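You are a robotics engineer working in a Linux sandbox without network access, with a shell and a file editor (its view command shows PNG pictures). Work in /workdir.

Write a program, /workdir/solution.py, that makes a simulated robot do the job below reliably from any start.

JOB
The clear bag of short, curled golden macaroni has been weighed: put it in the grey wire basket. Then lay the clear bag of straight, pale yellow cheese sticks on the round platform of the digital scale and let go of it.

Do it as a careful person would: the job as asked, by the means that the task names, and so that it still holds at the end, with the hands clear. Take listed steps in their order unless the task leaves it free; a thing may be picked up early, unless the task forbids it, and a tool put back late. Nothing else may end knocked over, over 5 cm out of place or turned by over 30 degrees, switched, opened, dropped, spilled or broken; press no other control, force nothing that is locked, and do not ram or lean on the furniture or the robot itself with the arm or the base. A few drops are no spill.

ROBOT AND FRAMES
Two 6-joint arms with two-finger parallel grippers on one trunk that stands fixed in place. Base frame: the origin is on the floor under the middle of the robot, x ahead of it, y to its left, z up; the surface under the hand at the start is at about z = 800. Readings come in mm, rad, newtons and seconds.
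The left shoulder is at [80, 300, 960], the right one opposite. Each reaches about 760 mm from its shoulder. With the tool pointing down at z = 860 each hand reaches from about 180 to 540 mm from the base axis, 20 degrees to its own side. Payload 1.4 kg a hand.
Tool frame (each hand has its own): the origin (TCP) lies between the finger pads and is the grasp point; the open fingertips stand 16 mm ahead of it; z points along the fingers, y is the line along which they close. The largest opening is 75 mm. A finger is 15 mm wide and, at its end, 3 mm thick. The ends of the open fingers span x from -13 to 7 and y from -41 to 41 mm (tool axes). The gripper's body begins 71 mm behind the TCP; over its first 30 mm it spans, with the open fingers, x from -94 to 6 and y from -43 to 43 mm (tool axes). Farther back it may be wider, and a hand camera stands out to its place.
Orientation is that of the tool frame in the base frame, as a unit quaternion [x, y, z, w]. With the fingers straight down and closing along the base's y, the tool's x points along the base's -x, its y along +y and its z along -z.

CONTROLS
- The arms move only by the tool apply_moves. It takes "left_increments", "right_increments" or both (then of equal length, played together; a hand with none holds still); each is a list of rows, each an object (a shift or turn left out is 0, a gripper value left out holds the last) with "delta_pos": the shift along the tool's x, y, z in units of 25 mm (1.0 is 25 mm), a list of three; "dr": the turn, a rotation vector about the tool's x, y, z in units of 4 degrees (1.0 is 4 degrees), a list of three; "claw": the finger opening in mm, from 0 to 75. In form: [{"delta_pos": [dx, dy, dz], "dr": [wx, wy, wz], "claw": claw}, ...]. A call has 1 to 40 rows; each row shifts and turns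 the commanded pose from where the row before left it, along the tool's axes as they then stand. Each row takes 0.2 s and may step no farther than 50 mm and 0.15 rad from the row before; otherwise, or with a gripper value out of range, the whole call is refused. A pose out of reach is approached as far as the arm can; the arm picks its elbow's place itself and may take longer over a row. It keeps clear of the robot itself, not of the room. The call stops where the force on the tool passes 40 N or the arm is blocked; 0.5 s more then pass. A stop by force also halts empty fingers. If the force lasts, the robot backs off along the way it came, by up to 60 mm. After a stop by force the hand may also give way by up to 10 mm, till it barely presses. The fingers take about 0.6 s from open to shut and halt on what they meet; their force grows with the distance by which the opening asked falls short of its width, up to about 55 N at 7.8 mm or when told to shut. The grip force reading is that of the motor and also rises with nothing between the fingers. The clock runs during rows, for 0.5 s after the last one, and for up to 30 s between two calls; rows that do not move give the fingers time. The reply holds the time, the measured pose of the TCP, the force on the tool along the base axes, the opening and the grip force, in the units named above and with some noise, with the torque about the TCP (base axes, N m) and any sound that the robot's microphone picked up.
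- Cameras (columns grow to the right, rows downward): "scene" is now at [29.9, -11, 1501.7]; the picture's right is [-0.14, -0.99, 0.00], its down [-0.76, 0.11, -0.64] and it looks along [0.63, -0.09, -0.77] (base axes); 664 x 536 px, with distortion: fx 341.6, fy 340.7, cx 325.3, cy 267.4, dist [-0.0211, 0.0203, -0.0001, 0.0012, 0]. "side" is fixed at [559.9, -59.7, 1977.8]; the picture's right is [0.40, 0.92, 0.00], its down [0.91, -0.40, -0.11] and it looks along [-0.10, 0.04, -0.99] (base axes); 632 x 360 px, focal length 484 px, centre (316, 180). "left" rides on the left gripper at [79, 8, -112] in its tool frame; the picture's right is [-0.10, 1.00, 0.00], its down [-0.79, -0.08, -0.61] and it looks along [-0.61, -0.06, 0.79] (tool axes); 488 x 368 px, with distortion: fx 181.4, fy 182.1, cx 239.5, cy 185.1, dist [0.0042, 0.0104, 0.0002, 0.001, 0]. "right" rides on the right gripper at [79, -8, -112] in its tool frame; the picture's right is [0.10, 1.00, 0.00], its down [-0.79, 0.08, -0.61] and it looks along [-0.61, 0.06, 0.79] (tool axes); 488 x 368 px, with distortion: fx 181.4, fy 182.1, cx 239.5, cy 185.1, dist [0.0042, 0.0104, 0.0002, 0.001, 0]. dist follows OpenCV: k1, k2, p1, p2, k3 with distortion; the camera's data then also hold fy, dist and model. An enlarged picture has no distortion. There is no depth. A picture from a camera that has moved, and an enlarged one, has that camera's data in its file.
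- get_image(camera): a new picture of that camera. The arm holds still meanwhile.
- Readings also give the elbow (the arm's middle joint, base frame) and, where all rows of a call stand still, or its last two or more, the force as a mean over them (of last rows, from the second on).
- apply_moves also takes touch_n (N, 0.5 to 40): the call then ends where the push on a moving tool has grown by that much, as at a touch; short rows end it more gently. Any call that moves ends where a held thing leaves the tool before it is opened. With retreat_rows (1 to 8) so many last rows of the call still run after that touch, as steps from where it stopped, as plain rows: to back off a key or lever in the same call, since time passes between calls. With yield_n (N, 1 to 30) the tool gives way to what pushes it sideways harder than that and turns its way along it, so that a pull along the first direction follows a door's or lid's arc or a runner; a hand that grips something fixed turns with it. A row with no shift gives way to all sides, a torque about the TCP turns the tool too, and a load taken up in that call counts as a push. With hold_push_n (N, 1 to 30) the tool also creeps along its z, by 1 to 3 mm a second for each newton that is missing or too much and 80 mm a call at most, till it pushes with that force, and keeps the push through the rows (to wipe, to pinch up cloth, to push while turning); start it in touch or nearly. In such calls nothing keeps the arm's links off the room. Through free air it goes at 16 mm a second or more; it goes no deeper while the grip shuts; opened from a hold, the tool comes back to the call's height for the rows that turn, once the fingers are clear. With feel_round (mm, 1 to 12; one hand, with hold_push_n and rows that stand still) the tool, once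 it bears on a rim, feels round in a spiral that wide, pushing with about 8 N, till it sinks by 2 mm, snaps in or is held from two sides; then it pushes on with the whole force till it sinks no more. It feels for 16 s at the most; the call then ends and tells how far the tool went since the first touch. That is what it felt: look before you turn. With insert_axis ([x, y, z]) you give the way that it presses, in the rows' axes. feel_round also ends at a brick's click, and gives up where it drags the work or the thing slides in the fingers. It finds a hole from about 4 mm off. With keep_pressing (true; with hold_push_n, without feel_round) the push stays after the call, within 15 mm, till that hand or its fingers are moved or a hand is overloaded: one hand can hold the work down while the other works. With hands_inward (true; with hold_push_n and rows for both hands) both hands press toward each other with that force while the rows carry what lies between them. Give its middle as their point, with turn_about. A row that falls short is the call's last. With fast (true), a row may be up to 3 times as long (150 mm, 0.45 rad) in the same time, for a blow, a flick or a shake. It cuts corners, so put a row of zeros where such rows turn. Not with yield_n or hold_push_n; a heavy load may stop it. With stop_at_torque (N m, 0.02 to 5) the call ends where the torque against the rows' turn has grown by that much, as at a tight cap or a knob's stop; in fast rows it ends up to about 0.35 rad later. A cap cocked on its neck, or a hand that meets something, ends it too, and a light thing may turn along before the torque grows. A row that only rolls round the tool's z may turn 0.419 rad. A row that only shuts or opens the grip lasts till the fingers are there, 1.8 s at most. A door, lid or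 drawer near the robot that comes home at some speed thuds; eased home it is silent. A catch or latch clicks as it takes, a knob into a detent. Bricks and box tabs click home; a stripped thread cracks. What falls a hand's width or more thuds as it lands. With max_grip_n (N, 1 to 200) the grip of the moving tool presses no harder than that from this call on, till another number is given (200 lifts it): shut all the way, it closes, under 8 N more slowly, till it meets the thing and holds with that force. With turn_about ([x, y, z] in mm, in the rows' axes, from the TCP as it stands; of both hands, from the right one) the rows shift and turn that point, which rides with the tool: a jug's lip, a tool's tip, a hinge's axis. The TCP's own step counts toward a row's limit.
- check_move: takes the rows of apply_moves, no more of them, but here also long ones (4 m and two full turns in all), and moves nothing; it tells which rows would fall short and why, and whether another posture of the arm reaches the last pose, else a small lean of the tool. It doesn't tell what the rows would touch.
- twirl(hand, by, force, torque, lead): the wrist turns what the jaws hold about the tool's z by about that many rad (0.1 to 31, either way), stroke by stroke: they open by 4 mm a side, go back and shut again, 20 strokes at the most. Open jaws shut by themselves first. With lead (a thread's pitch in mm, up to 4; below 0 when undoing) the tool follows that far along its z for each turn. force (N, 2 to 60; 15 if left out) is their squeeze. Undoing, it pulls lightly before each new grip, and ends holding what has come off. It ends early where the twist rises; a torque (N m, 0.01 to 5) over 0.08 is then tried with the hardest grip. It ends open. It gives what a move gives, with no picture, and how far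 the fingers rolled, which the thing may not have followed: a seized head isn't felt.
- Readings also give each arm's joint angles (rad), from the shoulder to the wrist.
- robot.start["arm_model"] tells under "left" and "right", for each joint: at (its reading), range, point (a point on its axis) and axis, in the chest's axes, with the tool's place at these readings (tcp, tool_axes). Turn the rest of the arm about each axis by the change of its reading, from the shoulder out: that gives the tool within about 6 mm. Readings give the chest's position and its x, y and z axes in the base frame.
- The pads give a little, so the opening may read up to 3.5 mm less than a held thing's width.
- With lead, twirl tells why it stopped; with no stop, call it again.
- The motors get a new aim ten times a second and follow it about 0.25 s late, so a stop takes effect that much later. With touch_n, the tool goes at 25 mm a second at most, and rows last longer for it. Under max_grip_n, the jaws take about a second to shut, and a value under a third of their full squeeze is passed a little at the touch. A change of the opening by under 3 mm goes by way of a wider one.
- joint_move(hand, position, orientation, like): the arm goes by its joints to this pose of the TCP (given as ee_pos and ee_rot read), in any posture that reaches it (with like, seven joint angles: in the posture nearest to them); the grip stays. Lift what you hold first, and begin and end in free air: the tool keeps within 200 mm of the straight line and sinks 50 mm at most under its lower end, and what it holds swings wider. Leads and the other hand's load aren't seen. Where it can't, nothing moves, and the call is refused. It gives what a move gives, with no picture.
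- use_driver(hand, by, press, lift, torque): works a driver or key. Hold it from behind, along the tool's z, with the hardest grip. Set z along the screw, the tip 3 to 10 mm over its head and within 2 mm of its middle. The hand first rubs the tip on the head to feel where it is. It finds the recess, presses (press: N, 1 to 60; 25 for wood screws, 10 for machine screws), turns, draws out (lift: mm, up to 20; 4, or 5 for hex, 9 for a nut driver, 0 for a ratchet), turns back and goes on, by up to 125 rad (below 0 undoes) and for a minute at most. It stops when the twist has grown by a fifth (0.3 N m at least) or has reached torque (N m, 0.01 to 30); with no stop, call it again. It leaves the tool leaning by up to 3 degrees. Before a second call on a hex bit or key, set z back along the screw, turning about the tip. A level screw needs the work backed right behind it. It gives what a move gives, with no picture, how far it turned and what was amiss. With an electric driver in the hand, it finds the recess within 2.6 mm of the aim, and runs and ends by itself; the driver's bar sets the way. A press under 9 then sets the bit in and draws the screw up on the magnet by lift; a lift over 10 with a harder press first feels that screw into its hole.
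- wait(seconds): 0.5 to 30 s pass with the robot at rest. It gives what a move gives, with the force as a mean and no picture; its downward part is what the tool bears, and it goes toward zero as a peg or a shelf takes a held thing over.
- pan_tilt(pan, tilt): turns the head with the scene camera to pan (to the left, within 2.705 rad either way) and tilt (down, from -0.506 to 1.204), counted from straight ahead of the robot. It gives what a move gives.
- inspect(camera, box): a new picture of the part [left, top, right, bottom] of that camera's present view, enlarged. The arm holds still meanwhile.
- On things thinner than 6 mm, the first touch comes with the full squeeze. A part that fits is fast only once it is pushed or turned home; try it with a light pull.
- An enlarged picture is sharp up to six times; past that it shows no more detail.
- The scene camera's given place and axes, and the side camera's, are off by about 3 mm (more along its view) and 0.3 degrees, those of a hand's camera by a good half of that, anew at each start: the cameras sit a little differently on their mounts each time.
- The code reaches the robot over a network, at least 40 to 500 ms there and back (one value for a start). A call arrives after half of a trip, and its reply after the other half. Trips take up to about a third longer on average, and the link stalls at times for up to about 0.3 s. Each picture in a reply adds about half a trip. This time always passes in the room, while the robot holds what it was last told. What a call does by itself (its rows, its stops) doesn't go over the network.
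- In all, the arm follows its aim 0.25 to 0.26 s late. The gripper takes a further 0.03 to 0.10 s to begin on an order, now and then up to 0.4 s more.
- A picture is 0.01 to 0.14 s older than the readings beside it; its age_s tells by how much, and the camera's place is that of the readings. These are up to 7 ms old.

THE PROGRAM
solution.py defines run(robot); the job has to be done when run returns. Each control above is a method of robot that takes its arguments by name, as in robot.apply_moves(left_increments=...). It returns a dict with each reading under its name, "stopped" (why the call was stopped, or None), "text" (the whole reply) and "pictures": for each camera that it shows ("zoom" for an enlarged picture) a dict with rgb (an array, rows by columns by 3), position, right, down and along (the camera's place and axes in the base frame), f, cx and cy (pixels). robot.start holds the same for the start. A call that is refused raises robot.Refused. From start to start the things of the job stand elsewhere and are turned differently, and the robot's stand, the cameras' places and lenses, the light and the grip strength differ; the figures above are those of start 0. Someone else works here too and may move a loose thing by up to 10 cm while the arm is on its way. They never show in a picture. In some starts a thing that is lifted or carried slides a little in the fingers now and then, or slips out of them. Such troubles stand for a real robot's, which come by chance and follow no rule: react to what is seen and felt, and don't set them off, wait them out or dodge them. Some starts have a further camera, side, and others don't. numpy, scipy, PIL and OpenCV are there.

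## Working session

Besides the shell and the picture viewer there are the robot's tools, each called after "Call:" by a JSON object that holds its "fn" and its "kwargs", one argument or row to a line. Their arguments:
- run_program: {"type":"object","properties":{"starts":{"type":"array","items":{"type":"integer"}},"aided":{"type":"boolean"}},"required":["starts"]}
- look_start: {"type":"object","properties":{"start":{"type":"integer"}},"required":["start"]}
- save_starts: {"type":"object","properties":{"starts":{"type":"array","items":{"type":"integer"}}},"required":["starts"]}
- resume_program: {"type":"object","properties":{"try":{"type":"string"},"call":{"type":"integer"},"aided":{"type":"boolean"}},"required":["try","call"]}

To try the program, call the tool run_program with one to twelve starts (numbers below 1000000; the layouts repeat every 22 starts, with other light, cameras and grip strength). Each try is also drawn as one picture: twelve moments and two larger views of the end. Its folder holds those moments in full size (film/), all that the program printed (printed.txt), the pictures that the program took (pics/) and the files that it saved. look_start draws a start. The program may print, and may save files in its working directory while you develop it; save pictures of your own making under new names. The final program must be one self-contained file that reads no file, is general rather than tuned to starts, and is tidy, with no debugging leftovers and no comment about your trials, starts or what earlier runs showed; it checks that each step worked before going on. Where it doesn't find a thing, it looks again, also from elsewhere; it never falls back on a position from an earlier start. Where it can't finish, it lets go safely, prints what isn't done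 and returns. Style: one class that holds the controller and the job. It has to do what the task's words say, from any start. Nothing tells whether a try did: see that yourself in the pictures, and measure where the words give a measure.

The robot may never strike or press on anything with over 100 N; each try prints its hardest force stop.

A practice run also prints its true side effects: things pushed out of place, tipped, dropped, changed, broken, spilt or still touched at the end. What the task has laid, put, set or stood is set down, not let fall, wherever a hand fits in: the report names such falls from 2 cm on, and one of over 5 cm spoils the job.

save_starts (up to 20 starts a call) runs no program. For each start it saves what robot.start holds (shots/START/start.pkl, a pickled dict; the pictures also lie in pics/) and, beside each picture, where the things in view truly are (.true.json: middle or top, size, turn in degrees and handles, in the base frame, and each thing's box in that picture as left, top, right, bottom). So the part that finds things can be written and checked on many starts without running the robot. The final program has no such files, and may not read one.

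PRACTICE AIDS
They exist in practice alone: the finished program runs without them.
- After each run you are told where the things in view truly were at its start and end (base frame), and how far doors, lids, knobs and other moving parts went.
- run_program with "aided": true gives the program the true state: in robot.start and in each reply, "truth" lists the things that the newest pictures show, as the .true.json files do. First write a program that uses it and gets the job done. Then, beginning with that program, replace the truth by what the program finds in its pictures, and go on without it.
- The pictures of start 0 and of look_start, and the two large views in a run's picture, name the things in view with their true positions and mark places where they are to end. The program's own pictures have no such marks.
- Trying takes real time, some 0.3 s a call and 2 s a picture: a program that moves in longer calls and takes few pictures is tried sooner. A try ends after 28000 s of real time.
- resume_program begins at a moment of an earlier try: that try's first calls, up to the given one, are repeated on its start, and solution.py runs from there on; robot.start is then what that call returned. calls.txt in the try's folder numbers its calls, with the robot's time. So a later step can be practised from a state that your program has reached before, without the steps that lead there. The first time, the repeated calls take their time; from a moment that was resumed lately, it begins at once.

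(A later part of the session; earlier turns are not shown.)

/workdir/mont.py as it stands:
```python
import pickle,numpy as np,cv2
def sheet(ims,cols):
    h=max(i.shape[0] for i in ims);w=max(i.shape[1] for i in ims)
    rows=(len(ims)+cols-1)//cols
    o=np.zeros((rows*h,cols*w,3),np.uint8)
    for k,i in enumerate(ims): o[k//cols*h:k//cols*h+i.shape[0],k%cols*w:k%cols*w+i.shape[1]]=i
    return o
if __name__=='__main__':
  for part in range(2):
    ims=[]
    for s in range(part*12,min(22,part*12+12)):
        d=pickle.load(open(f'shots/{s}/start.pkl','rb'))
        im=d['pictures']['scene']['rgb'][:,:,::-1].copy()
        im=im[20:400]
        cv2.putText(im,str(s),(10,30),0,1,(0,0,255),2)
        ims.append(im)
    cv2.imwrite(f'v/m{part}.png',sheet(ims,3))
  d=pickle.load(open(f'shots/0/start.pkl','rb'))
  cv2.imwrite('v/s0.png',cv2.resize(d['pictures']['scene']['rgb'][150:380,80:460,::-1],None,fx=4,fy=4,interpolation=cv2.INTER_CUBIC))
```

View /workdir/v/z.png

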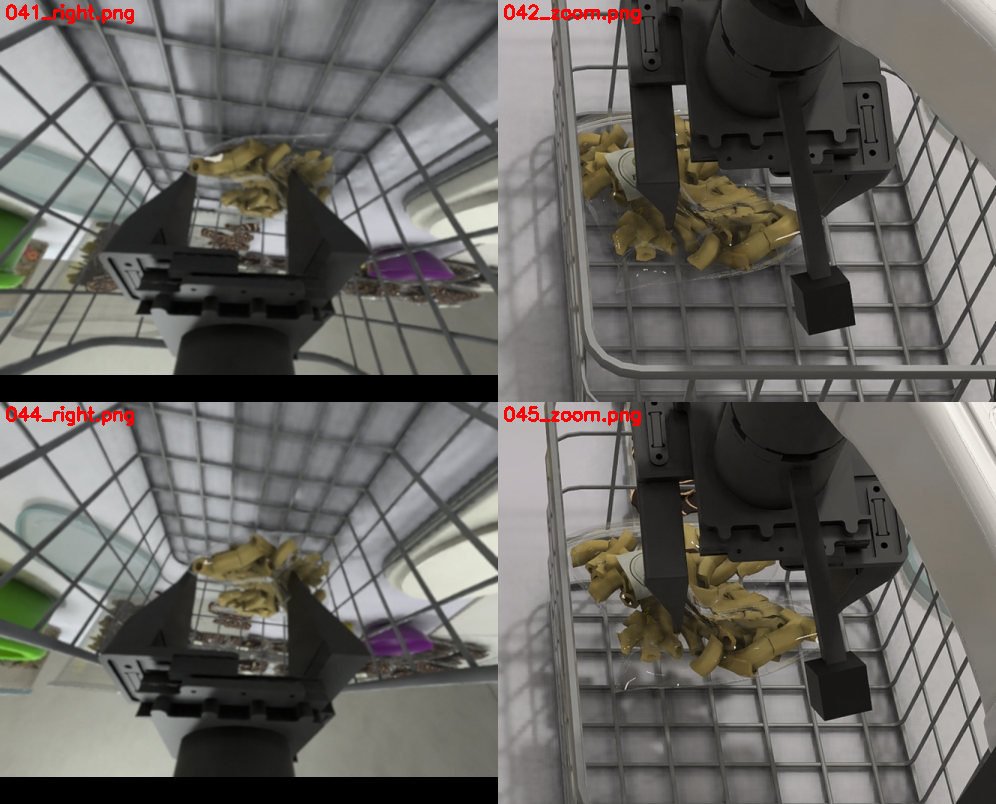

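```bash
cd /workdir && cat main.py
```

```text
"""Put the macaroni bag in the wire basket, then lay the cheese stick bag on the scale.

Lengths are in mm and angles in degrees, in the base frame.
A hand pose is [x, y, z, heading, lean, roll]: the fingers lean from straight down toward
the heading, and at roll 0 they close along a level line.
A frame is [x, y, turn]: the scale's lies in its platform, the basket's in its middle.
"""
import cv2
import numpy as np
from scipy.spatial.transform import Rotation


class BagWeigher:
    SIDE = {"left": 1, "right": -1}
    MACARONI, CHEESE = "macaroni bag", "cheese stick bag"
    HUE = {MACARONI: 45.0, CHEESE: 50.0}

    TABLE = 800.0
    PLATFORM = TABLE + 36
    PANEL = TABLE + 28
    BASKET_FLOOR = TABLE + 5
    RIM = TABLE + 147
    BAG_TOP = 20.0
    WORK_MIDDLE, WORK_HALF = np.array([570.0, 0.0]), np.array([270.0, 540.0])

    OPEN, FINGERTIP, GRIP_N = 75.0, 16.0, 30.0
    HIGH = RIM + 90
    ATTEMPTS = 7

    class Unfinished(Exception):
        """The job cannot be taken any farther."""

    def __init__(self, robot):
        self.robot = robot
        self.state = robot.start
        self.arms = {hand: self.arm_geometry(robot.start["arm_model"][hand]) for hand in self.SIDE}
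        self.command = {hand: self.measured(hand) for hand in self.SIDE}
        self.pose = {hand: np.r_[place, np.degrees(np.arctan2(-axes[0, 1], axes[1, 1])), 0, 0]
                     for hand, (place, axes) in self.command.items()}
        self.views = dict(robot.start["pictures"])
        self.white = {}
        self.hue = dict(self.HUE)
        self.scale = self.basket = None
        self.carrier = None

    # ------------------------------------------------------------------ geometry

    @staticmethod
    def unit(angle):
        return np.stack([np.cos(np.radians(angle)), np.sin(np.radians(angle))], -1)

    def to_frame(self, points, frame):
        offset = points[..., :2] - frame[:2]
        return np.stack([offset @ self.unit(frame[2]), offset @ self.unit(frame[2] + 90)], -1)

    def from_frame(self, points, frame):
        return frame[:2] + points @ self.unit(frame[2] + np.array([0, 90]))

    @staticmethod
    def outline_distance(points, half, corner):
        """Distance to a rounded rectangle about the origin, negative inside it."""
        beyond = np.abs(points) - half + corner
        return np.linalg.norm(np.maximum(beyond, 0), axis=-1) + np.minimum(beyond.max(-1), 0) - corner

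    def basket_half(self, z):
        """Half length and half width of the basket's tapering wall at height z."""
        share = np.clip((np.asarray(z) - self.TABLE) / (self.RIM - self.TABLE), 0, 1)
        return np.array([137.0, 97.0]) + 9.5 * share[..., None]

    def outside_basket(self, points):
        return self.outline_distance(self.to_frame(points, self.basket), self.basket_half(points[..., 2]), 22)

    def outside_scale(self, points):
        return self.outline_distance(self.to_frame(points, self.scale) + [32, 0], np.array([96, 62]), 15)

    def support(self, place):
        """Height of the surface under a place."""
        if self.outside_scale(place) < 0:
            return self.PLATFORM
        if self.outside_basket(np.r_[place[:2], self.TABLE]) < 0:
            return self.BASKET_FLOOR
        return self.TABLE

    # ------------------------------------------------------------------ reach and clearance

    def arm_geometry(self, model):
        """Link lengths and limits of an arm, in the upright plane that it works in."""
        chest = np.array(self.state["chest position"])
        points, axes, limits = np.array(model["point"]) + chest, np.array(model["axis"]), np.array(model["range"])
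        wrist = points[6] + axes[6] * ((points[5] - points[6]) @ axes[6])
        outward = np.cross(axes[1], [0, 0, 1])
        chain = np.array([[(p - points[0]) @ outward, p[2]] for p in (points[1], points[3], points[4], wrist)])
        links = np.diff(chain, axis=0)
        bends = -np.diff(np.r_[np.pi / 2, np.arctan2(links[:, 1], links[:, 0])])
        bend_limits = np.array([limits[j] - model["at"][j] + bend for j, bend in zip((1, 3, 4), bends)])
        bend_limits[1, 0] = max(bend_limits[1, 0], 0.3)
        return {"pivot": points[0, :2], "shoulder": chain[0], "lengths": np.linalg.norm(links, axis=1),
                "bend limits": bend_limits + [0.06, -0.06], "roll limit": limits[6, 1] - 0.2,
                "wrist": np.array(model["tool_axes"]) @ (wrist - chest - model["tcp"])}

    @staticmethod
    def tool_axes(poses):
        heading, lean, roll = np.moveaxis(np.radians(poses[..., 3:]), -1, 0)
        z = np.stack([np.cos(heading) * np.sin(lean), np.sin(heading) * np.sin(lean), -np.cos(lean)], -1)
        level = np.stack([-np.sin(heading), np.cos(heading), np.zeros_like(heading)], -1)
        y = level * np.cos(roll)[..., None] + np.cross(z, level) * np.sin(roll)[..., None]
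        return np.stack([np.cross(y, z), y, z], -1)

    def bearing(self, hand, place):
        out = place[:2] - self.arms[hand]["pivot"]
        return np.degrees(np.arctan2(out[1], out[0]))

    def reachable(self, hand, poses):
        arm, axes = self.arms[hand], self.tool_axes(poses)
        upper, fore, last = arm["lengths"]
        wrist = poses[..., :3] + axes @ arm["wrist"]
        out = wrist[..., :2] - arm["pivot"]
        radius = np.linalg.norm(out, axis=-1)
        out = out / radius[..., None]
        slope = np.arctan2(axes[..., 2, 2], (axes[..., :2, 2] * out).sum(-1))
        ahead = radius - last * np.cos(slope) - arm["shoulder"][0]
        above = wrist[..., 2] - last * np.sin(slope) - arm["shoulder"][1]
        elbow = np.arccos(np.clip((ahead ** 2 + above ** 2 - upper ** 2 - fore ** 2) / (2 * upper * fore), -1, 1))
        rise = np.arctan2(above, ahead) + np.arctan2(fore * np.sin(elbow), upper + fore * np.cos(elbow))
        bends = np.stack([np.pi / 2 - rise, elbow, rise - elbow - slope], -1)
        roll_cos = (axes[..., :2, 0] * out).sum(-1) * np.sin(slope) - axes[..., 2, 0] * np.cos(slope)
        within = (bends > arm["bend limits"][:, 0]) & (bends < arm["bend limits"][:, 1])
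        return within.all(-1) & (roll_cos > np.cos(arm["roll limit"]))

    def leaned(self, hand, poses):
        """The poses with the least added lean that brings them in reach, and where that works."""
        added = np.arange(0.0, 72, 2)
        trials = np.repeat(poses[..., None, :], len(added), -2)
        trials[..., 4] += added
        good = self.reachable(hand, trials) & (trials[..., 4] <= 75)
        result = poses.copy()
        result[..., 4] += added[good.argmax(-1)]
        return result, good.any(-1)

    def clearance(self, poses, gap):
        """Room between the hand, as a set of balls, and the table, scale and basket."""
        balls = [(85, 0, -120, 22), (45, 0, -130, 12), (-44, 0, -125, 38), (-44, 0, -166, 42), (-44, 0, -215, 50)]
        for side in (-1, 1):
            balls += [(x, side * 30, -84, 16) for x in (-80, -44, -8)]
            balls += [(x, side * (gap / 2 + 14), -64, 16) for x in (-80, -44, -8)]
        fingers = [(x, side * (gap / 2 + 3), z, 10) for side in (-1, 1) for x, z in ((-3, 6), (-8, -15), (-35, -38))]
        balls = np.array(balls + fingers, float)
        points = poses[..., None, :3] + np.einsum("...ij,kj->...ki", self.tool_axes(poses), balls[:, :3])
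        z = points[..., 2]
        basket = np.hypot(self.outside_basket(points), np.maximum(z - self.RIM, 0)) - 3
        scale = np.hypot(np.maximum(self.outside_scale(points), 0), np.maximum(z - self.PLATFORM, 0))
        below = np.minimum(scale, z - self.TABLE)
        below[..., -len(fingers):] = np.inf
        return (np.minimum(basket, below) - balls[:, 3]).min(-1)

    def plan_descent(self, hand, spots, costs, surface, top, gap, rolls=(0,), most_lean=50):
        """The best upright way from the top down to fingertips on one of the spots, or None."""
        turns, rolls = np.meshgrid(np.arange(-75, 76, 7.5), rolls)
        turns, rolls = turns.ravel(), rolls.ravel()
        bottom = surface + self.FINGERTIP
        heights = np.linspace(top, bottom, int((top - bottom) / 20) + 2)
        poses = np.zeros((len(spots), len(turns), len(heights), 6))
        poses[..., :2] = spots[:, None, None]
        poses[..., 2] = heights
        poses[..., 3] = self.bearing(hand, spots.mean(0)) + turns[:, None]
        poses[..., 5] = rolls[:, None]
        lean = self.leaned(hand, poses[:, :, -1])[0][..., 4]
        poses[..., :2] -= (self.FINGERTIP * np.sin(np.radians(lean))[..., None] * self.unit(poses[:, :, 0, 3]))[:, :, None]
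        poses, good = self.leaned(hand, poses)
        low = heights <= bottom + 50
        poses[:, :, low, 4] = poses[:, :, low, 4].max(-1, keepdims=True)
        room, lean = self.clearance(poses, gap).min(-1), poses[:, :, -1, 4]
        score = np.minimum(room, 30) - 0.3 * lean - 0.05 * np.abs(turns) - costs[:, None]
        score[~good.all(-1) | (room < 3) | (lean > most_lean)] = -np.inf
        best = np.unravel_index(score.argmax(), score.shape)
        return poses[best] if np.isfinite(score[best]) else None

    # ------------------------------------------------------------------ motion

    def measured(self, hand):
        return np.array(self.state[hand + "_ee_pos"], float), Rotation.from_quat(self.state[hand + "_ee_rot"]).as_matrix()

    def send(self, hand, rows, **options):
        """Plays rows; if they are cut short, the command starts again from where the hand is."""
        self.state = self.robot.apply_moves(**{hand + "_increments": rows}, **options)
        if self.state["stopped"] or "out of reach" in self.state["text"]:
            self.command[hand] = self.measured(hand)
            self.pose[hand][:3] = self.command[hand][0]
            return False
        return True

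    def follow(self, hand, poses, step):
        """Goes through the poses at no more than step mm a row; tells whether it got there."""
        poses = np.atleast_2d(poses)
        place, axes = self.command[hand]
        rows = []
        for pose, goal_axes in zip(poses, self.tool_axes(poses)):
            shift, turn = pose[:3] - place, Rotation.from_matrix(axes.T @ goal_axes).as_rotvec()
            count = int(max(np.linalg.norm(shift) / step, np.linalg.norm(turn) / 0.11)) + 1
            for i in range(count):
                row_axes = axes @ Rotation.from_rotvec(turn * i / count).as_matrix()
                rows.append({"delta_pos": (shift @ row_axes / count / 25).tolist(),
                             "dr": (np.degrees(turn) / count / 4).tolist()})
            place, axes = pose[:3].copy(), goal_axes
        passed = np.vstack([self.pose[hand], poses])
        self.command[hand], self.pose[hand] = (place, axes), poses[-1].copy()
        for first in range(0, len(rows), 40):
            if not self.send(hand, rows[first:first + 40]):
                nearest = np.linalg.norm(passed[:, :3] - self.pose[hand][:3], axis=1).argmin()
                self.pose[hand][3:] = passed[nearest, 3:]
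                return False
        return True

    def line(self, hand, start, end):
        """Reachable poses along a straight line, without its start."""
        count = int(max(np.linalg.norm(end[:3] - start[:3]) / 35, np.abs(end[3:] - start[3:]).max() / 6)) + 1
        return self.leaned(hand, np.linspace(start, end, count + 1)[1:])[0]

    def travel(self, hand, goal, lowest):
        """Up, across and down to the goal, as low as leaves room for the hand and its load."""
        here, gap = self.pose[hand], self.state[hand + "_finger_gap"]
        for height in np.r_[np.arange(lowest, self.HIGH, 30), self.HIGH]:
            up, over = here.copy(), goal.copy()
            up[2], over[2] = max(height, here[2]), max(height, goal[2])
            across = self.line(hand, up, over)
            if height < self.HIGH:
                needed = min(25, self.clearance(np.array([up, over]), gap).min()) - 1
                load_room = np.abs(self.outside_basket(across)).min() if self.carrier else np.inf
                if self.clearance(across, gap).min() >= needed and load_room > 75:
                    break
        return self.follow(hand, np.vstack([self.line(hand, here, up), across, self.line(hand, over, goal)]), 36)

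    def park(self, hand):
        """Takes a hand high and aside, out of the head camera's view of the work."""
        side = self.SIDE[hand]
        goal = self.leaned(hand, np.array([300, side * 420, self.HIGH, side * 20, 10, 0], float))[0]
        for _ in range(3):
            if np.allclose(self.pose[hand], goal) or self.travel(hand, goal, self.HIGH):
                return
        raise self.Unfinished(f"the {hand} arm is blocked")

    def set_grip(self, hand, opening):
        for _ in range(2):
            if self.send(hand, [{"claw": opening}] * 2, max_grip_n=self.GRIP_N):
                return

    def touch_down(self, hand, way, surface, force):
        """Follows a way down, then feels for the surface and presses on it with that force.

        The soft arm lags the command in proportion to the push, and the hand yields sideways,
        which the command makes up for. Tells whether the surface was met where it should be.
        """
        goal = way[-1]
        pose = goal.copy()
        pose[2] += 28
        if not self.follow(hand, np.vstack([way[way[:, 2] > pose[2] + 10], pose]), 22):
            return False
        while pose[2] > surface - 60:
            before, axes = self.measured(hand)
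            lean = np.degrees(np.arctan2(axes[:2, 2] @ self.unit(goal[3]), -axes[2, 2]))
            pose[:2] = goal[:2] + np.clip(pose[:2] - goal[:2] - 0.5 * (before[:2] - goal[:2]), -18, 18)
            pose[4] = goal[4] + np.clip(pose[4] - goal[4] - 0.5 * (lean - goal[4]), -5, 0)
            pose[2] -= 7
            pose = self.leaned(hand, pose)[0]
            if not self.follow(hand, pose, 5):
                return False
            z, push = self.measured(hand)[0][2], self.state[hand + "_ft_force"][2]
            lag, stalled = z - pose[2], before[2] - z < 3
            if (stalled and lag > 16 and push >= force) or lag > 20 + 3 * force or (lag > 12 and push > force + 5):
                return z < goal[2] + 45
        return False

    def rise(self, hand, way, height, step):
        """Goes back up a way as far as that height."""
        upward = way[::-1]
        return self.follow(hand, upward[(upward[:, 2] > self.pose[hand][2]) & (upward[:, 2] <= height + 1)], step)

    # ------------------------------------------------------------------ pictures

    @staticmethod
    def camera_matrix(picture):
        lens = np.array([[picture["f"], 0, picture["cx"]], [0, picture["f"], picture["cy"]], [0, 0, 1]])
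        return lens @ np.array([picture["right"], picture["down"], picture["along"]])

    def turn_head(self, pan):
        self.state = self.robot.pan_tilt(pan=pan, tilt=0.9)
        self.views["scene"] = self.robot.get_image(camera="scene")["pictures"]["scene"]

    def look(self, point, radius, camera="scene"):
< truncated lines 291-343 >
...mplate += inside[..., None] * (np.array(colour) - template)
        panel = np.r_[self.from_frame(np.array([-100, 0]), frame), frame[2]]
        seen = np.clip(self.flatten(picture, panel, span + half, self.PANEL, pitch), 0.2, 1.1)
        stress_colour = (3 * np.eye(3) - 2 / 3).astype(np.float32)
        return cv2.matchTemplate(cv2.transform(seen, stress_colour), cv2.transform(template, stress_colour),
                                 cv2.TM_CCOEFF_NORMED)

    def basket_likeness(self, picture, frame, span, pitch):
        """How much of the basket's five wire rings shows as thin dark lines."""
        margin, levels = 160 // pitch, np.linspace(self.TABLE + 3, self.RIM, 5)
        rows, columns = (2 * span / pitch).astype(int) + 1
        total = np.zeros((rows, columns), np.float32)
        grey = dict(picture, rgb=picture["rgb"][..., 2])
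        for z in levels:
            plane = np.log(self.flatten(grey, frame, span + margin * pitch, z, pitch) + 0.1)
            half = np.round(self.basket_half(z) / pitch).astype(int)
            for axis in (0, 1):
                beside = np.minimum(np.roll(plane, 6 // pitch, axis), np.roll(plane, -6 // pitch, axis))
                length = 2 * (half[1 - axis] - 20 // pitch) + 1
                lines = cv2.blur(np.clip((beside - plane) / 0.12, 0, 1), (length, 1) if axis == 0 else (1, length))
                for side in (-1, 1):
                    row, column = margin + side * half[axis] * np.eye(2, dtype=int)[axis]
                    total += lines[row:row + rows, column:column + columns]
        return total / (4 * len(levels))

    def find_scale(self, picture, middle, half):
        frame, _ = self.best_frame(picture, self.scale_likeness, middle, half, np.arange(-180, 180, 6), 4)
        frame, score = self.best_frame(picture, self.scale_likeness, frame[:2], np.array([16, 16]),
                                       frame[2] + np.arange(-7, 7.5), 1)
        return frame if score > 0.55 else None

    def find_basket(self, picture, middle, half):
        frame, _ = self.best_frame(picture, self.basket_likeness, middle, half, np.arange(-90, 90, 3), 3)
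        frame, score = self.best_frame(picture, self.basket_likeness, frame[:2], np.array([10, 10]),
                                       frame[2] + np.arange(-3, 3.5), 1)
        return frame if score > 0.3 else None

    @staticmethod
    def snack_colour(rgb):
        """Where a white-balanced picture has the yellow of the snacks, with hue and saturation."""
        hue, saturation, value = cv2.split(cv2.cvtColor(rgb, cv2.COLOR_RGB2HSV))
        return (hue > 39.5) & (hue < 58) & (saturation > 0.27) & (value > 0.25), hue, saturation

    def find_bags(self, picture):
        """Bag-sized patches of snack pieces, each with its middle, outline, area, hue and support."""
        frame, z, pitch = np.r_[self.WORK_MIDDLE, 0], self.TABLE + self.BAG_TOP, 2
        yellow, hue, saturation = self.snack_colour(self.flatten(picture, frame, self.WORK_HALF, z, pitch))
        disc = cv2.getStructuringElement(cv2.MORPH_ELLIPSE, (9, 9))
        solid = cv2.morphologyEx(yellow.astype(np.uint8), cv2.MORPH_OPEN, np.ones((2, 2), np.uint8))
        solid = cv2.morphologyEx(cv2.morphologyEx(solid, cv2.MORPH_CLOSE, disc), cv2.MORPH_OPEN, disc)
        count, labels = cv2.connectedComponents(cv2.dilate(solid, disc))
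        eye, bags = picture["position"], []
        for label in range(1, count):
            patch = (labels == label) & yellow
            area = patch.sum() * pitch ** 2
            if not 1200 < area < 15000 or np.median(saturation[patch]) > 0.57:
                continue
            points = np.argwhere(patch) * pitch + self.WORK_MIDDLE - self.WORK_HALF
            raised = eye[:2] + (points - eye[:2]) * (eye[2] - self.PLATFORM - self.BAG_TOP) / (eye[2] - z)
            if self.support(raised.mean(0)) == self.PLATFORM:
                points = raised
            outline = cv2.convexHull(points.astype(np.float32))
            moments = cv2.moments(outline)
            middle = np.array([moments["m10"], moments["m01"]]) / moments["m00"]
            bags.append({"middle": middle, "outline": outline[:, 0], "area": area,
                         "hue": float(np.median(hue[patch])), "support": self.support(middle)})
        return bags

    def pick_out(self, name, bags):
        """The named bag: the macaroni is the more golden, the cheese sticks the paler yellow."""
        bags = sorted(bags, key=lambda bag: -bag["area"])[:2]
        if len(bags) == 2 and abs(bags[0]["hue"] - bags[1]["hue"]) > 2:
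            return (min if name == self.MACARONI else max)(bags, key=lambda bag: bag["hue"])
        for bag in bags:
            if min(self.hue, key=lambda kind: abs(self.hue[kind] - bag["hue"])) == name:
                return bag
        return None

    def survey(self, name):
        """With the hands aside, finds the scale, the basket and the named bag."""
        for hand in self.SIDE:
            self.park(hand)
        middle = np.r_[self.WORK_MIDDLE, self.TABLE]
        looks = [("scene", 0, 0, 540), ("scene", 0, 0, 400), ("scene", 0.3, 250, 420), ("scene", -0.3, -250, 420)]
        if "side" in self.views:
            looks.append(("side", 0, 0, 700))
        scale = basket = bag = None
        for camera, pan, aside, radius in looks:
            if abs(self.state["head pan, tilt"][0] - pan) > 0.05:
                self.turn_head(pan)
            picture = self.look(middle + [0, aside, 0], radius, camera)
            if scale is None:
                scale = self.find_scale(picture, self.WORK_MIDDLE, self.WORK_HALF - 80)
            if basket is None:
                basket = self.find_basket(picture, self.WORK_MIDDLE, self.WORK_HALF - 100)
            if scale is not None and basket is not None:
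                self.scale, self.basket = scale, basket
                bag = self.pick_out(name, self.find_bags(picture))
                if bag is not None:
                    break
        if abs(self.state["head pan, tilt"][0]) > 0.05:
            self.turn_head(0)
        if bag is None:
            missing = "scale" if scale is None else "basket" if basket is None else name
            raise self.Unfinished(f"the {missing} is nowhere to be seen")
        self.hue[name] = bag["hue"]
        return bag

    def still_there(self, bag):
        """Whether all that now shows of a bag lies within its outline."""
        picture = self.look(np.r_[bag["middle"], bag["support"]], 260)
        for seen in self.find_bags(picture):
            inside = min(cv2.pointPolygonTest(bag["outline"], point.tolist(), True) for point in seen["outline"])
            if inside > -12:
                return True
        return False

    def holding(self, hand):
        """Whether the shut fingers stand apart, or the hand's camera sees snacks at their tips."""
        if self.state[hand + "_finger_gap"] > 1.0:
            return True
        picture = self.robot.get_image(camera=hand)["pictures"][hand]
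        place, axes = self.measured(hand)
        u, v, depth = self.camera_matrix(picture) @ (place + self.FINGERTIP * axes[:, 2] - picture["position"])
        rgb = picture["rgb"].astype(np.float32)
        pale = rgb[(rgb.min(2) > 0.7 * rgb.max(2)) & (rgb.sum(2) > np.median(rgb.sum(2)))]
        yellow = self.snack_colour(rgb / np.median(pale, axis=0))[0]
        rows, columns = np.indices(yellow.shape)
        near = np.hypot(columns - u / depth, rows - v / depth) < picture["f"] * 35 / depth
        return yellow[near].mean() > 0.15

    # ------------------------------------------------------------------ the job

    def in_place(self, name, bag):
        if name == self.MACARONI:
            outline = np.column_stack([bag["outline"], np.full(len(bag["outline"]), self.RIM)])
            return bag["support"] == self.BASKET_FLOOR and self.outside_basket(outline).max() < 25
        return bag["support"] == self.PLATFORM and np.linalg.norm(bag["middle"] - self.scale[:2]) < 27

    def plan_pinch(self, hand, bag):
        offsets = np.array([[0, 0]] + [r * self.unit(a) for r in (12, 24) for a in range(0, 360, 45)])
        costs = 0.03 * (offsets ** 2).sum(1)
        top = self.HIGH if bag["support"] == self.BASKET_FLOOR else bag["support"] + 130
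        most_lean = 50 if bag["support"] == self.PLATFORM else 38
        return self.plan_descent(hand, bag["middle"] + offsets, costs, bag["support"], top, self.OPEN, most_lean=most_lean)

    def plan_release(self, hand, name):
        if name == self.CHEESE:
            return self.plan_descent(hand, self.scale[None, :2], np.zeros(1), self.PLATFORM, self.PLATFORM + 90,
                                     self.OPEN, most_lean=58)
        offsets = np.array([(x, y) for x in range(-60, 61, 15) for y in (-20, 0, 20)], float)
        return self.plan_descent(hand, self.from_frame(offsets, self.basket), np.linalg.norm(offsets * [0.1, 0.2], axis=1),
                                 self.BASKET_FLOOR, self.HIGH, self.OPEN)

    def draw_nearer(self, hand, bag):
        """Slides a bag that lies too far off for a pinch nearer, with the shut fingertips on it."""
        inward = self.bearing(hand, bag["middle"]) + 180
        spots = bag["middle"] + np.outer([0, 15, 30], self.unit(inward))
        way = self.plan_descent(hand, spots, np.array([0, 3, 8]), self.TABLE, self.TABLE + 110, 0, (-90, 90), 56)
        if way is None or bag["support"] != self.TABLE:
            raise self.Unfinished("the bag lies out of reach")

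        def merit(turn):
            track = bag["middle"] + np.outer([40, 70, 100], self.unit(inward + turn))
            track = np.column_stack([track, np.full(len(track), self.TABLE)])
            return min(80, self.outside_scale(track).min(), self.outside_basket(track).min()) - 0.1 * abs(turn)

        pull = 100 * self.unit(inward + max(range(-60, 61, 15), key=merit))
        self.set_grip(hand, 0)
        if self.travel(hand, way[0], self.TABLE + 130) and self.touch_down(hand, way, self.TABLE, 4):
            self.follow(hand, self.pose[hand] + np.r_[pull, 0, 0, 0, 0], 8)

    def pick_up(self, hand, name, bag, way, trust):
        """Presses the open fingers on the bag, pinches it and lifts it a little."""
        self.set_grip(hand, self.OPEN)
        if not self.travel(hand, way[0], self.HIGH - 60):
            return False
        if not trust and not self.still_there(bag):
            return False
        if not self.touch_down(hand, way, bag["support"], 8):
            self.rise(hand, way, way[0, 2], 15)
            return False
        self.set_grip(hand, 0)
        self.carrier = hand
        self.rise(hand, way, bag["support"] + 70, 8)
        if self.state[hand + "_finger_gap"] > 1.0:
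            return True
        self.let_go(hand, way, bag["support"])
        return False

    def let_go(self, hand, way, surface):
        """Sets the load down at the foot of a way, opens and backs out."""
        down = way[way[:, 2] < self.pose[hand][2] + 1]
        landed = self.touch_down(hand, down if len(down) else way[-1:], surface, 0)
        if landed:
            eased = way[-1].copy()
            eased[2] = self.measured(hand)[0][2] - 6
            self.follow(hand, eased, 6)
            self.set_grip(hand, self.OPEN)
            self.carrier = None
        self.rise(hand, way, way[0, 2], 14)
        return landed

    def deliver(self, hand, name):
        """Carries the held bag over its place, makes sure the place is still there and sets it down."""
        for _ in range(5):
            way = self.plan_release(hand, name)
            if way is None:
                raise self.Unfinished(f"the place for the {name} is out of reach")
            arrived = self.travel(hand, way[0], self.PLATFORM + 90)
            if not self.holding(hand):
                print(f"The {name} slipped from the fingers; looking for it again.")
                self.carrier = None
                return
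            surface = self.BASKET_FLOOR if name == self.MACARONI else self.PLATFORM
            if arrived and not self.place_has_moved(name) and self.let_go(hand, way, surface):
                return
        raise self.Unfinished(f"the {name} could not be set down in its place")

    def place_has_moved(self, name):
        """Looks at the bag's place anew and keeps what it finds."""
        known, find = (self.basket, self.find_basket) if name == self.MACARONI else (self.scale, self.find_scale)
        seen = find(self.look(np.r_[known[:2], self.PLATFORM], 340), known[:2], np.array([120, 120]))
        if seen is None:
            return False
        moved = np.linalg.norm(seen[:2] - known[:2]) > 10 or abs(np.sin(np.radians(seen[2] - known[2]))) > 0.1
        if moved:
            known[:] = seen
        return moved

    def put_away(self, name):
        """Brings one bag to its place; tells whether it had to be moved."""
        last = None
        for attempt in range(self.ATTEMPTS + 1):
            bag = self.survey(name)
            if self.in_place(name, bag):
                return attempt > 0
            if attempt == self.ATTEMPTS:
                break
            hands = sorted(self.SIDE, key=lambda hand: np.linalg.norm(bag["middle"] - self.arms[hand]["pivot"]))
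            hands = [hand for hand in hands if self.plan_release(hand, name) is not None]
            if not hands:
                raise self.Unfinished(f"the place for the {name} is out of reach")
            hand = hands[0]
            way = self.plan_pinch(hand, bag)
            unmoved = last is not None and np.linalg.norm(bag["middle"] - last) < 8
            last = bag["middle"]
            if way is None:
                self.draw_nearer(hand, bag)
            elif self.pick_up(hand, name, bag, way, unmoved):
                self.deliver(hand, name)
        raise self.Unfinished(f"the {name} does not lie in its place")

    def give_up(self):
        """Lays a held bag on what is under it, opens the hand and takes both hands away."""
        hand = self.carrier
        if hand:
            here = self.pose[hand]
            foot = np.r_[here[:2], self.support(here[:2]) + self.FINGERTIP, here[3:]]
            if not self.let_go(hand, np.vstack([here, self.line(hand, here, foot)]), foot[2] - self.FINGERTIP):
                self.set_grip(hand, self.OPEN)
        for hand in self.SIDE:
            self.park(hand)

    def run(self):
        todo = "put the macaroni bag in the basket and lay the cheese stick bag on the scale"
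        try:
            self.turn_head(0)
            self.put_away(self.MACARONI)
            todo = "lay the cheese stick bag on the scale"
            self.put_away(self.CHEESE)
            print("Done: the macaroni bag is in the basket and the cheese stick bag lies on the scale.")
        except (self.Unfinished, self.robot.Refused) as trouble:
            print(f"Not done: {todo} ({trouble}).")
            self.give_up()


def run(robot):
    BagWeigher(robot).run()
```

```bash
cd /workdir && cat dev.py && echo ------- && cat lib.py && echo ------ && cat e4.py && echo ----- && cat show.py && ls runs
```

```text
import pickle, sys, inspect as _inspect
np.set_printoptions(precision=1,suppress=True,linewidth=200)
class Spy:
    def __init__(s,robot):
        s.robot=robot; s.start=robot.start; s.Refused=robot.Refused; s.log=[]; s.f=open('detail.txt','w'); s.job=None; s.T={}; s.n=0
        s.see(robot.start)
    def see(s,r):
        for t in r.get('truth') or []:
            n=t['name']
            if n[:4] in('maca','chee','deli','digi'):
                c=np.array(t['centre']); o=s.T.get(n)
                if o is None or np.linalg.norm(c-o)>6:
                    s.T[n]=c; print('      T',n[:4],c,t.get('yaw',''),'lowcorner %d top %d'%(min(k[2] for k in t['corners']),t['top_z']) if 'corners' in t else '',file=s.f)
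    def __getattr__(s,name):
        def call(**kw):
            r=getattr(s.robot,name)(**kw); s.n+=1
            tag='/'.join([f.function for f in _inspect.stack(0)[1:7] if f.function not in('send','follow','run','put_away','<module>')][:2][::-1])
            for k,v in r.get('pictures',{}).items(): s.log.append(dict(cam=k,pic=v,truth=r.get('truth'),tag=tag,n=s.n))
            if name=='apply_moves':
                h='left' if 'left_increments' in kw else 'right'; pc=s.job.command[h][0]; p=np.array(r[h+'_ee_pos'])
                print(f"{s.n} [{r['time_s']:.0f}] {tag} {h[0]} p{p} e{p-pc} ori{s.job.pose[h][3:]} F{np.array(r[h+'_ft_force']).round().astype(int)} gap {r[h+'_finger_gap']} gf {r[h+'_finger_force']}",(r['stopped'] or '')[:110],'OUTOFREACH' if 'out of reach' in r['text'] else '',[l for l in r['text'].split('\n') if 'sound' in l or 'hear' in l] or '',file=s.f,flush=True)
            else: print(s.n,name,tag,file=s.f)
            s.see(r); return r
        return call
def run(robot):
    spy=Spy(robot); j=BagWeigher(spy); spy.job=j
    def wrap(n):
        fn=getattr(j,n)
        def g(*a,**k):
            r=fn(*a,**k)
            sh=lambda r:{a:(round(b,1) if isinstance(b,float) else b) for a,b in r.items() if a!='outline'} if isinstance(r,dict) else r
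            txt=r
            if n=='plan_descent' and r is not None: txt=f'{r[0]} {r[-1]} room {j.clearance(r,a[5]).min():.0f}'
            if n=='best_frame':
                if a[-1]!=1: return r
                txt=(r[0],round(float(r[1]),2))
            if n=='find_bags': txt=[sh(b) for b in r]
            print('    >',n,sh(txt),file=spy.f,flush=True); return r
        setattr(j,n,g)
    for n in('plan_descent','best_frame','find_bags','still_there','holding','in_place','touch_down','place_has_moved','pick_up'): wrap(n)
    try: j.run()
    finally: pickle.dump(spy.log,open('log.pkl','wb'))
-------
import numpy as np, cv2
from scipy.spatial.transform import Rotation as Rot, Slerp
np.set_printoptions(precision=1,suppress=True,linewidth=160)
def ori(az,tilt,roll=0):
    R0=np.diag([-1.,1,-1])
    return Rot.from_euler('z',az,degrees=True).as_matrix()@Rot.from_euler('y',-tilt,degrees=True).as_matrix()@R0@Rot.from_euler('z',roll,degrees=True).as_matrix()
class C:
    def __init__(s,robot):
        s.robot=robot; s.r=robot.start; s.cams=dict(robot.start.get('pictures',{}))
        s.truth={}; s.take(robot.start)
        s.cmd={h:s.pose(h) for h in ('left','right')}
    def take(s,r):
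        if 'left_ee_pos' in r: s.r=r
        for t in r.get('truth',[]): s.truth[t['name']]=t
        for k,v in r.get('pictures',{}).items(): s.cams[k]=v
        return r
    def pose(s,h): return np.array(s.r[h+'_ee_pos'],float),Rot.from_quat(s.r[h+'_ee_rot']).as_matrix()
    def rep(s,h,tag=''):
        p,R=s.pose(h); pc,Rc=s.cmd[h]
        ex=[l for l in s.r['text'].split('\n') if not l.split(':')[0] in ('time_s','chest position','chest axes','head pan, tilt') and not l.startswith(('left_','right_','left joints','right joints'))]
        print(f"[{s.r['time_s']:.1f}] {tag} {h} p{p} err{p-pc} rot{np.degrees(Rot.from_matrix(R@Rc.T).as_rotvec())} F{np.array(s.r[h+'_ft_force'])} gap {s.r[h+'_finger_gap']} gf {s.r[h+'_finger_force']} stop {s.r['stopped']}",ex)
    def rows(s,h,p,R,step=30,rstep=.12,claw=None):
        p0,R0=s.cmd[h]; rv=Rot.from_matrix(R0.T@R).as_rotvec()
        n=max(1,int(np.ceil(max(np.linalg.norm(p-p0)/step,np.linalg.norm(rv)/rstep))))
        out=[]
        for i in range(n):
            Ri=R0@Rot.from_rotvec(rv*i/n).as_matrix()
            row={'delta_pos':(Ri.T@(p-p0)/n/25).tolist(),'dr':(np.degrees(rv/n)/4).tolist()}
            if claw is not None: row['claw']=claw
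            out.append(row)
        s.cmd[h]=(np.array(p,float),R)
        return out
    def go(s,h,p,R=None,step=30,claw=None,tag='',**kw):
        R=s.cmd[h][1] if R is None else R
        rows=s.rows(h,np.array(p,float),R,step,claw=claw)
        for i in range(0,len(rows),40):
            r=s.take(s.robot.apply_moves(**{h+'_increments':rows[i:i+40]},**kw))
            if r['stopped']: break
        s.rep(h,tag)
        if r['stopped']: s.cmd[h]=s.pose(h)
        return r
    def claw(s,h,w,n=3,**kw):
        r=s.take(s.robot.apply_moves(**{h+'_increments':[{'claw':w}]*n},**kw)); s.rep(h,'claw'); return r
    def px(s,p,c):
        c=s.cams[c] if isinstance(c,str) else c
        d=np.array(p)-c['position']; z=d@c['along']
        return np.array([c['cx']+c['f']*(d@c['right'])/z, c['cy']+c['f']*(d@c['down'])/z])
    def zoom(s,cam,p,mm=130):
        c=s.cams[cam]; u,v=s.px(p,c); w=mm*c['f']/((np.array(p)-c['position'])@c['along']); H,W=c['rgb'].shape[:2]; h=w*H/W
        return s.take(s.robot.inspect(camera=cam,box=[int(max(0,u-w)),int(max(0,v-h)),int(min(W,u+w)),int(min(H,v+h))]))['pictures']['zoom']
    def pic(s,cam): return s.take(s.robot.get_image(camera=cam))['pictures'][cam]
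    def tr(s,*names):
        for k,t in s.truth.items():
            if any(k.startswith(n) for n in names): print('    ',{a:b for a,b in t.items() if a!='box'})
------
def run(robot):
    c=C(robot); h='right'
    c.pic('scene'); p=c.pose(h)[0]
    c.pic('right'); c.zoom('scene',p,130)
    c.go(h,p+[0,0,70],step=10)
    c.pic('right'); c.zoom('scene',p+[0,0,50],130); c.tr('maca')
-----
import cv2,glob,sys
from mont import sheet
run=sys.argv[1] if len(sys.argv)>1 and sys.argv[1]!='-' else sorted(glob.glob('runs/*'))[-1]
f=[x for x in sorted(glob.glob(run+'/pics/*.png')) if '/000_' not in x]
if len(sys.argv)>2: f=eval('f['+sys.argv[2]+']') if ':' in sys.argv[2] else [f[int(i)] for i in sys.argv[2].split(',')]
ims=[]
for x in f:
    im=cv2.imread(x); im=cv2.resize(im,(498,int(im.shape[0]*498/im.shape[1])),interpolation=cv2.INTER_AREA)
    cv2.putText(im,x.split('/')[-1],(5,18),0,.6,(0,0,255),2); ims.append(im)
cv2.imwrite('v/z.png',sheet(ims,4 if len(ims)>6 else 3 if len(ims)>4 else 2)); print(run,len(f))
003_start0
004_start1
005_start1
006_start1
006_start10
006_start12
007_start1
007_start17
008_start0
008_start10
008_start12
008_start18
008_start26
008_start3
009_start10
```

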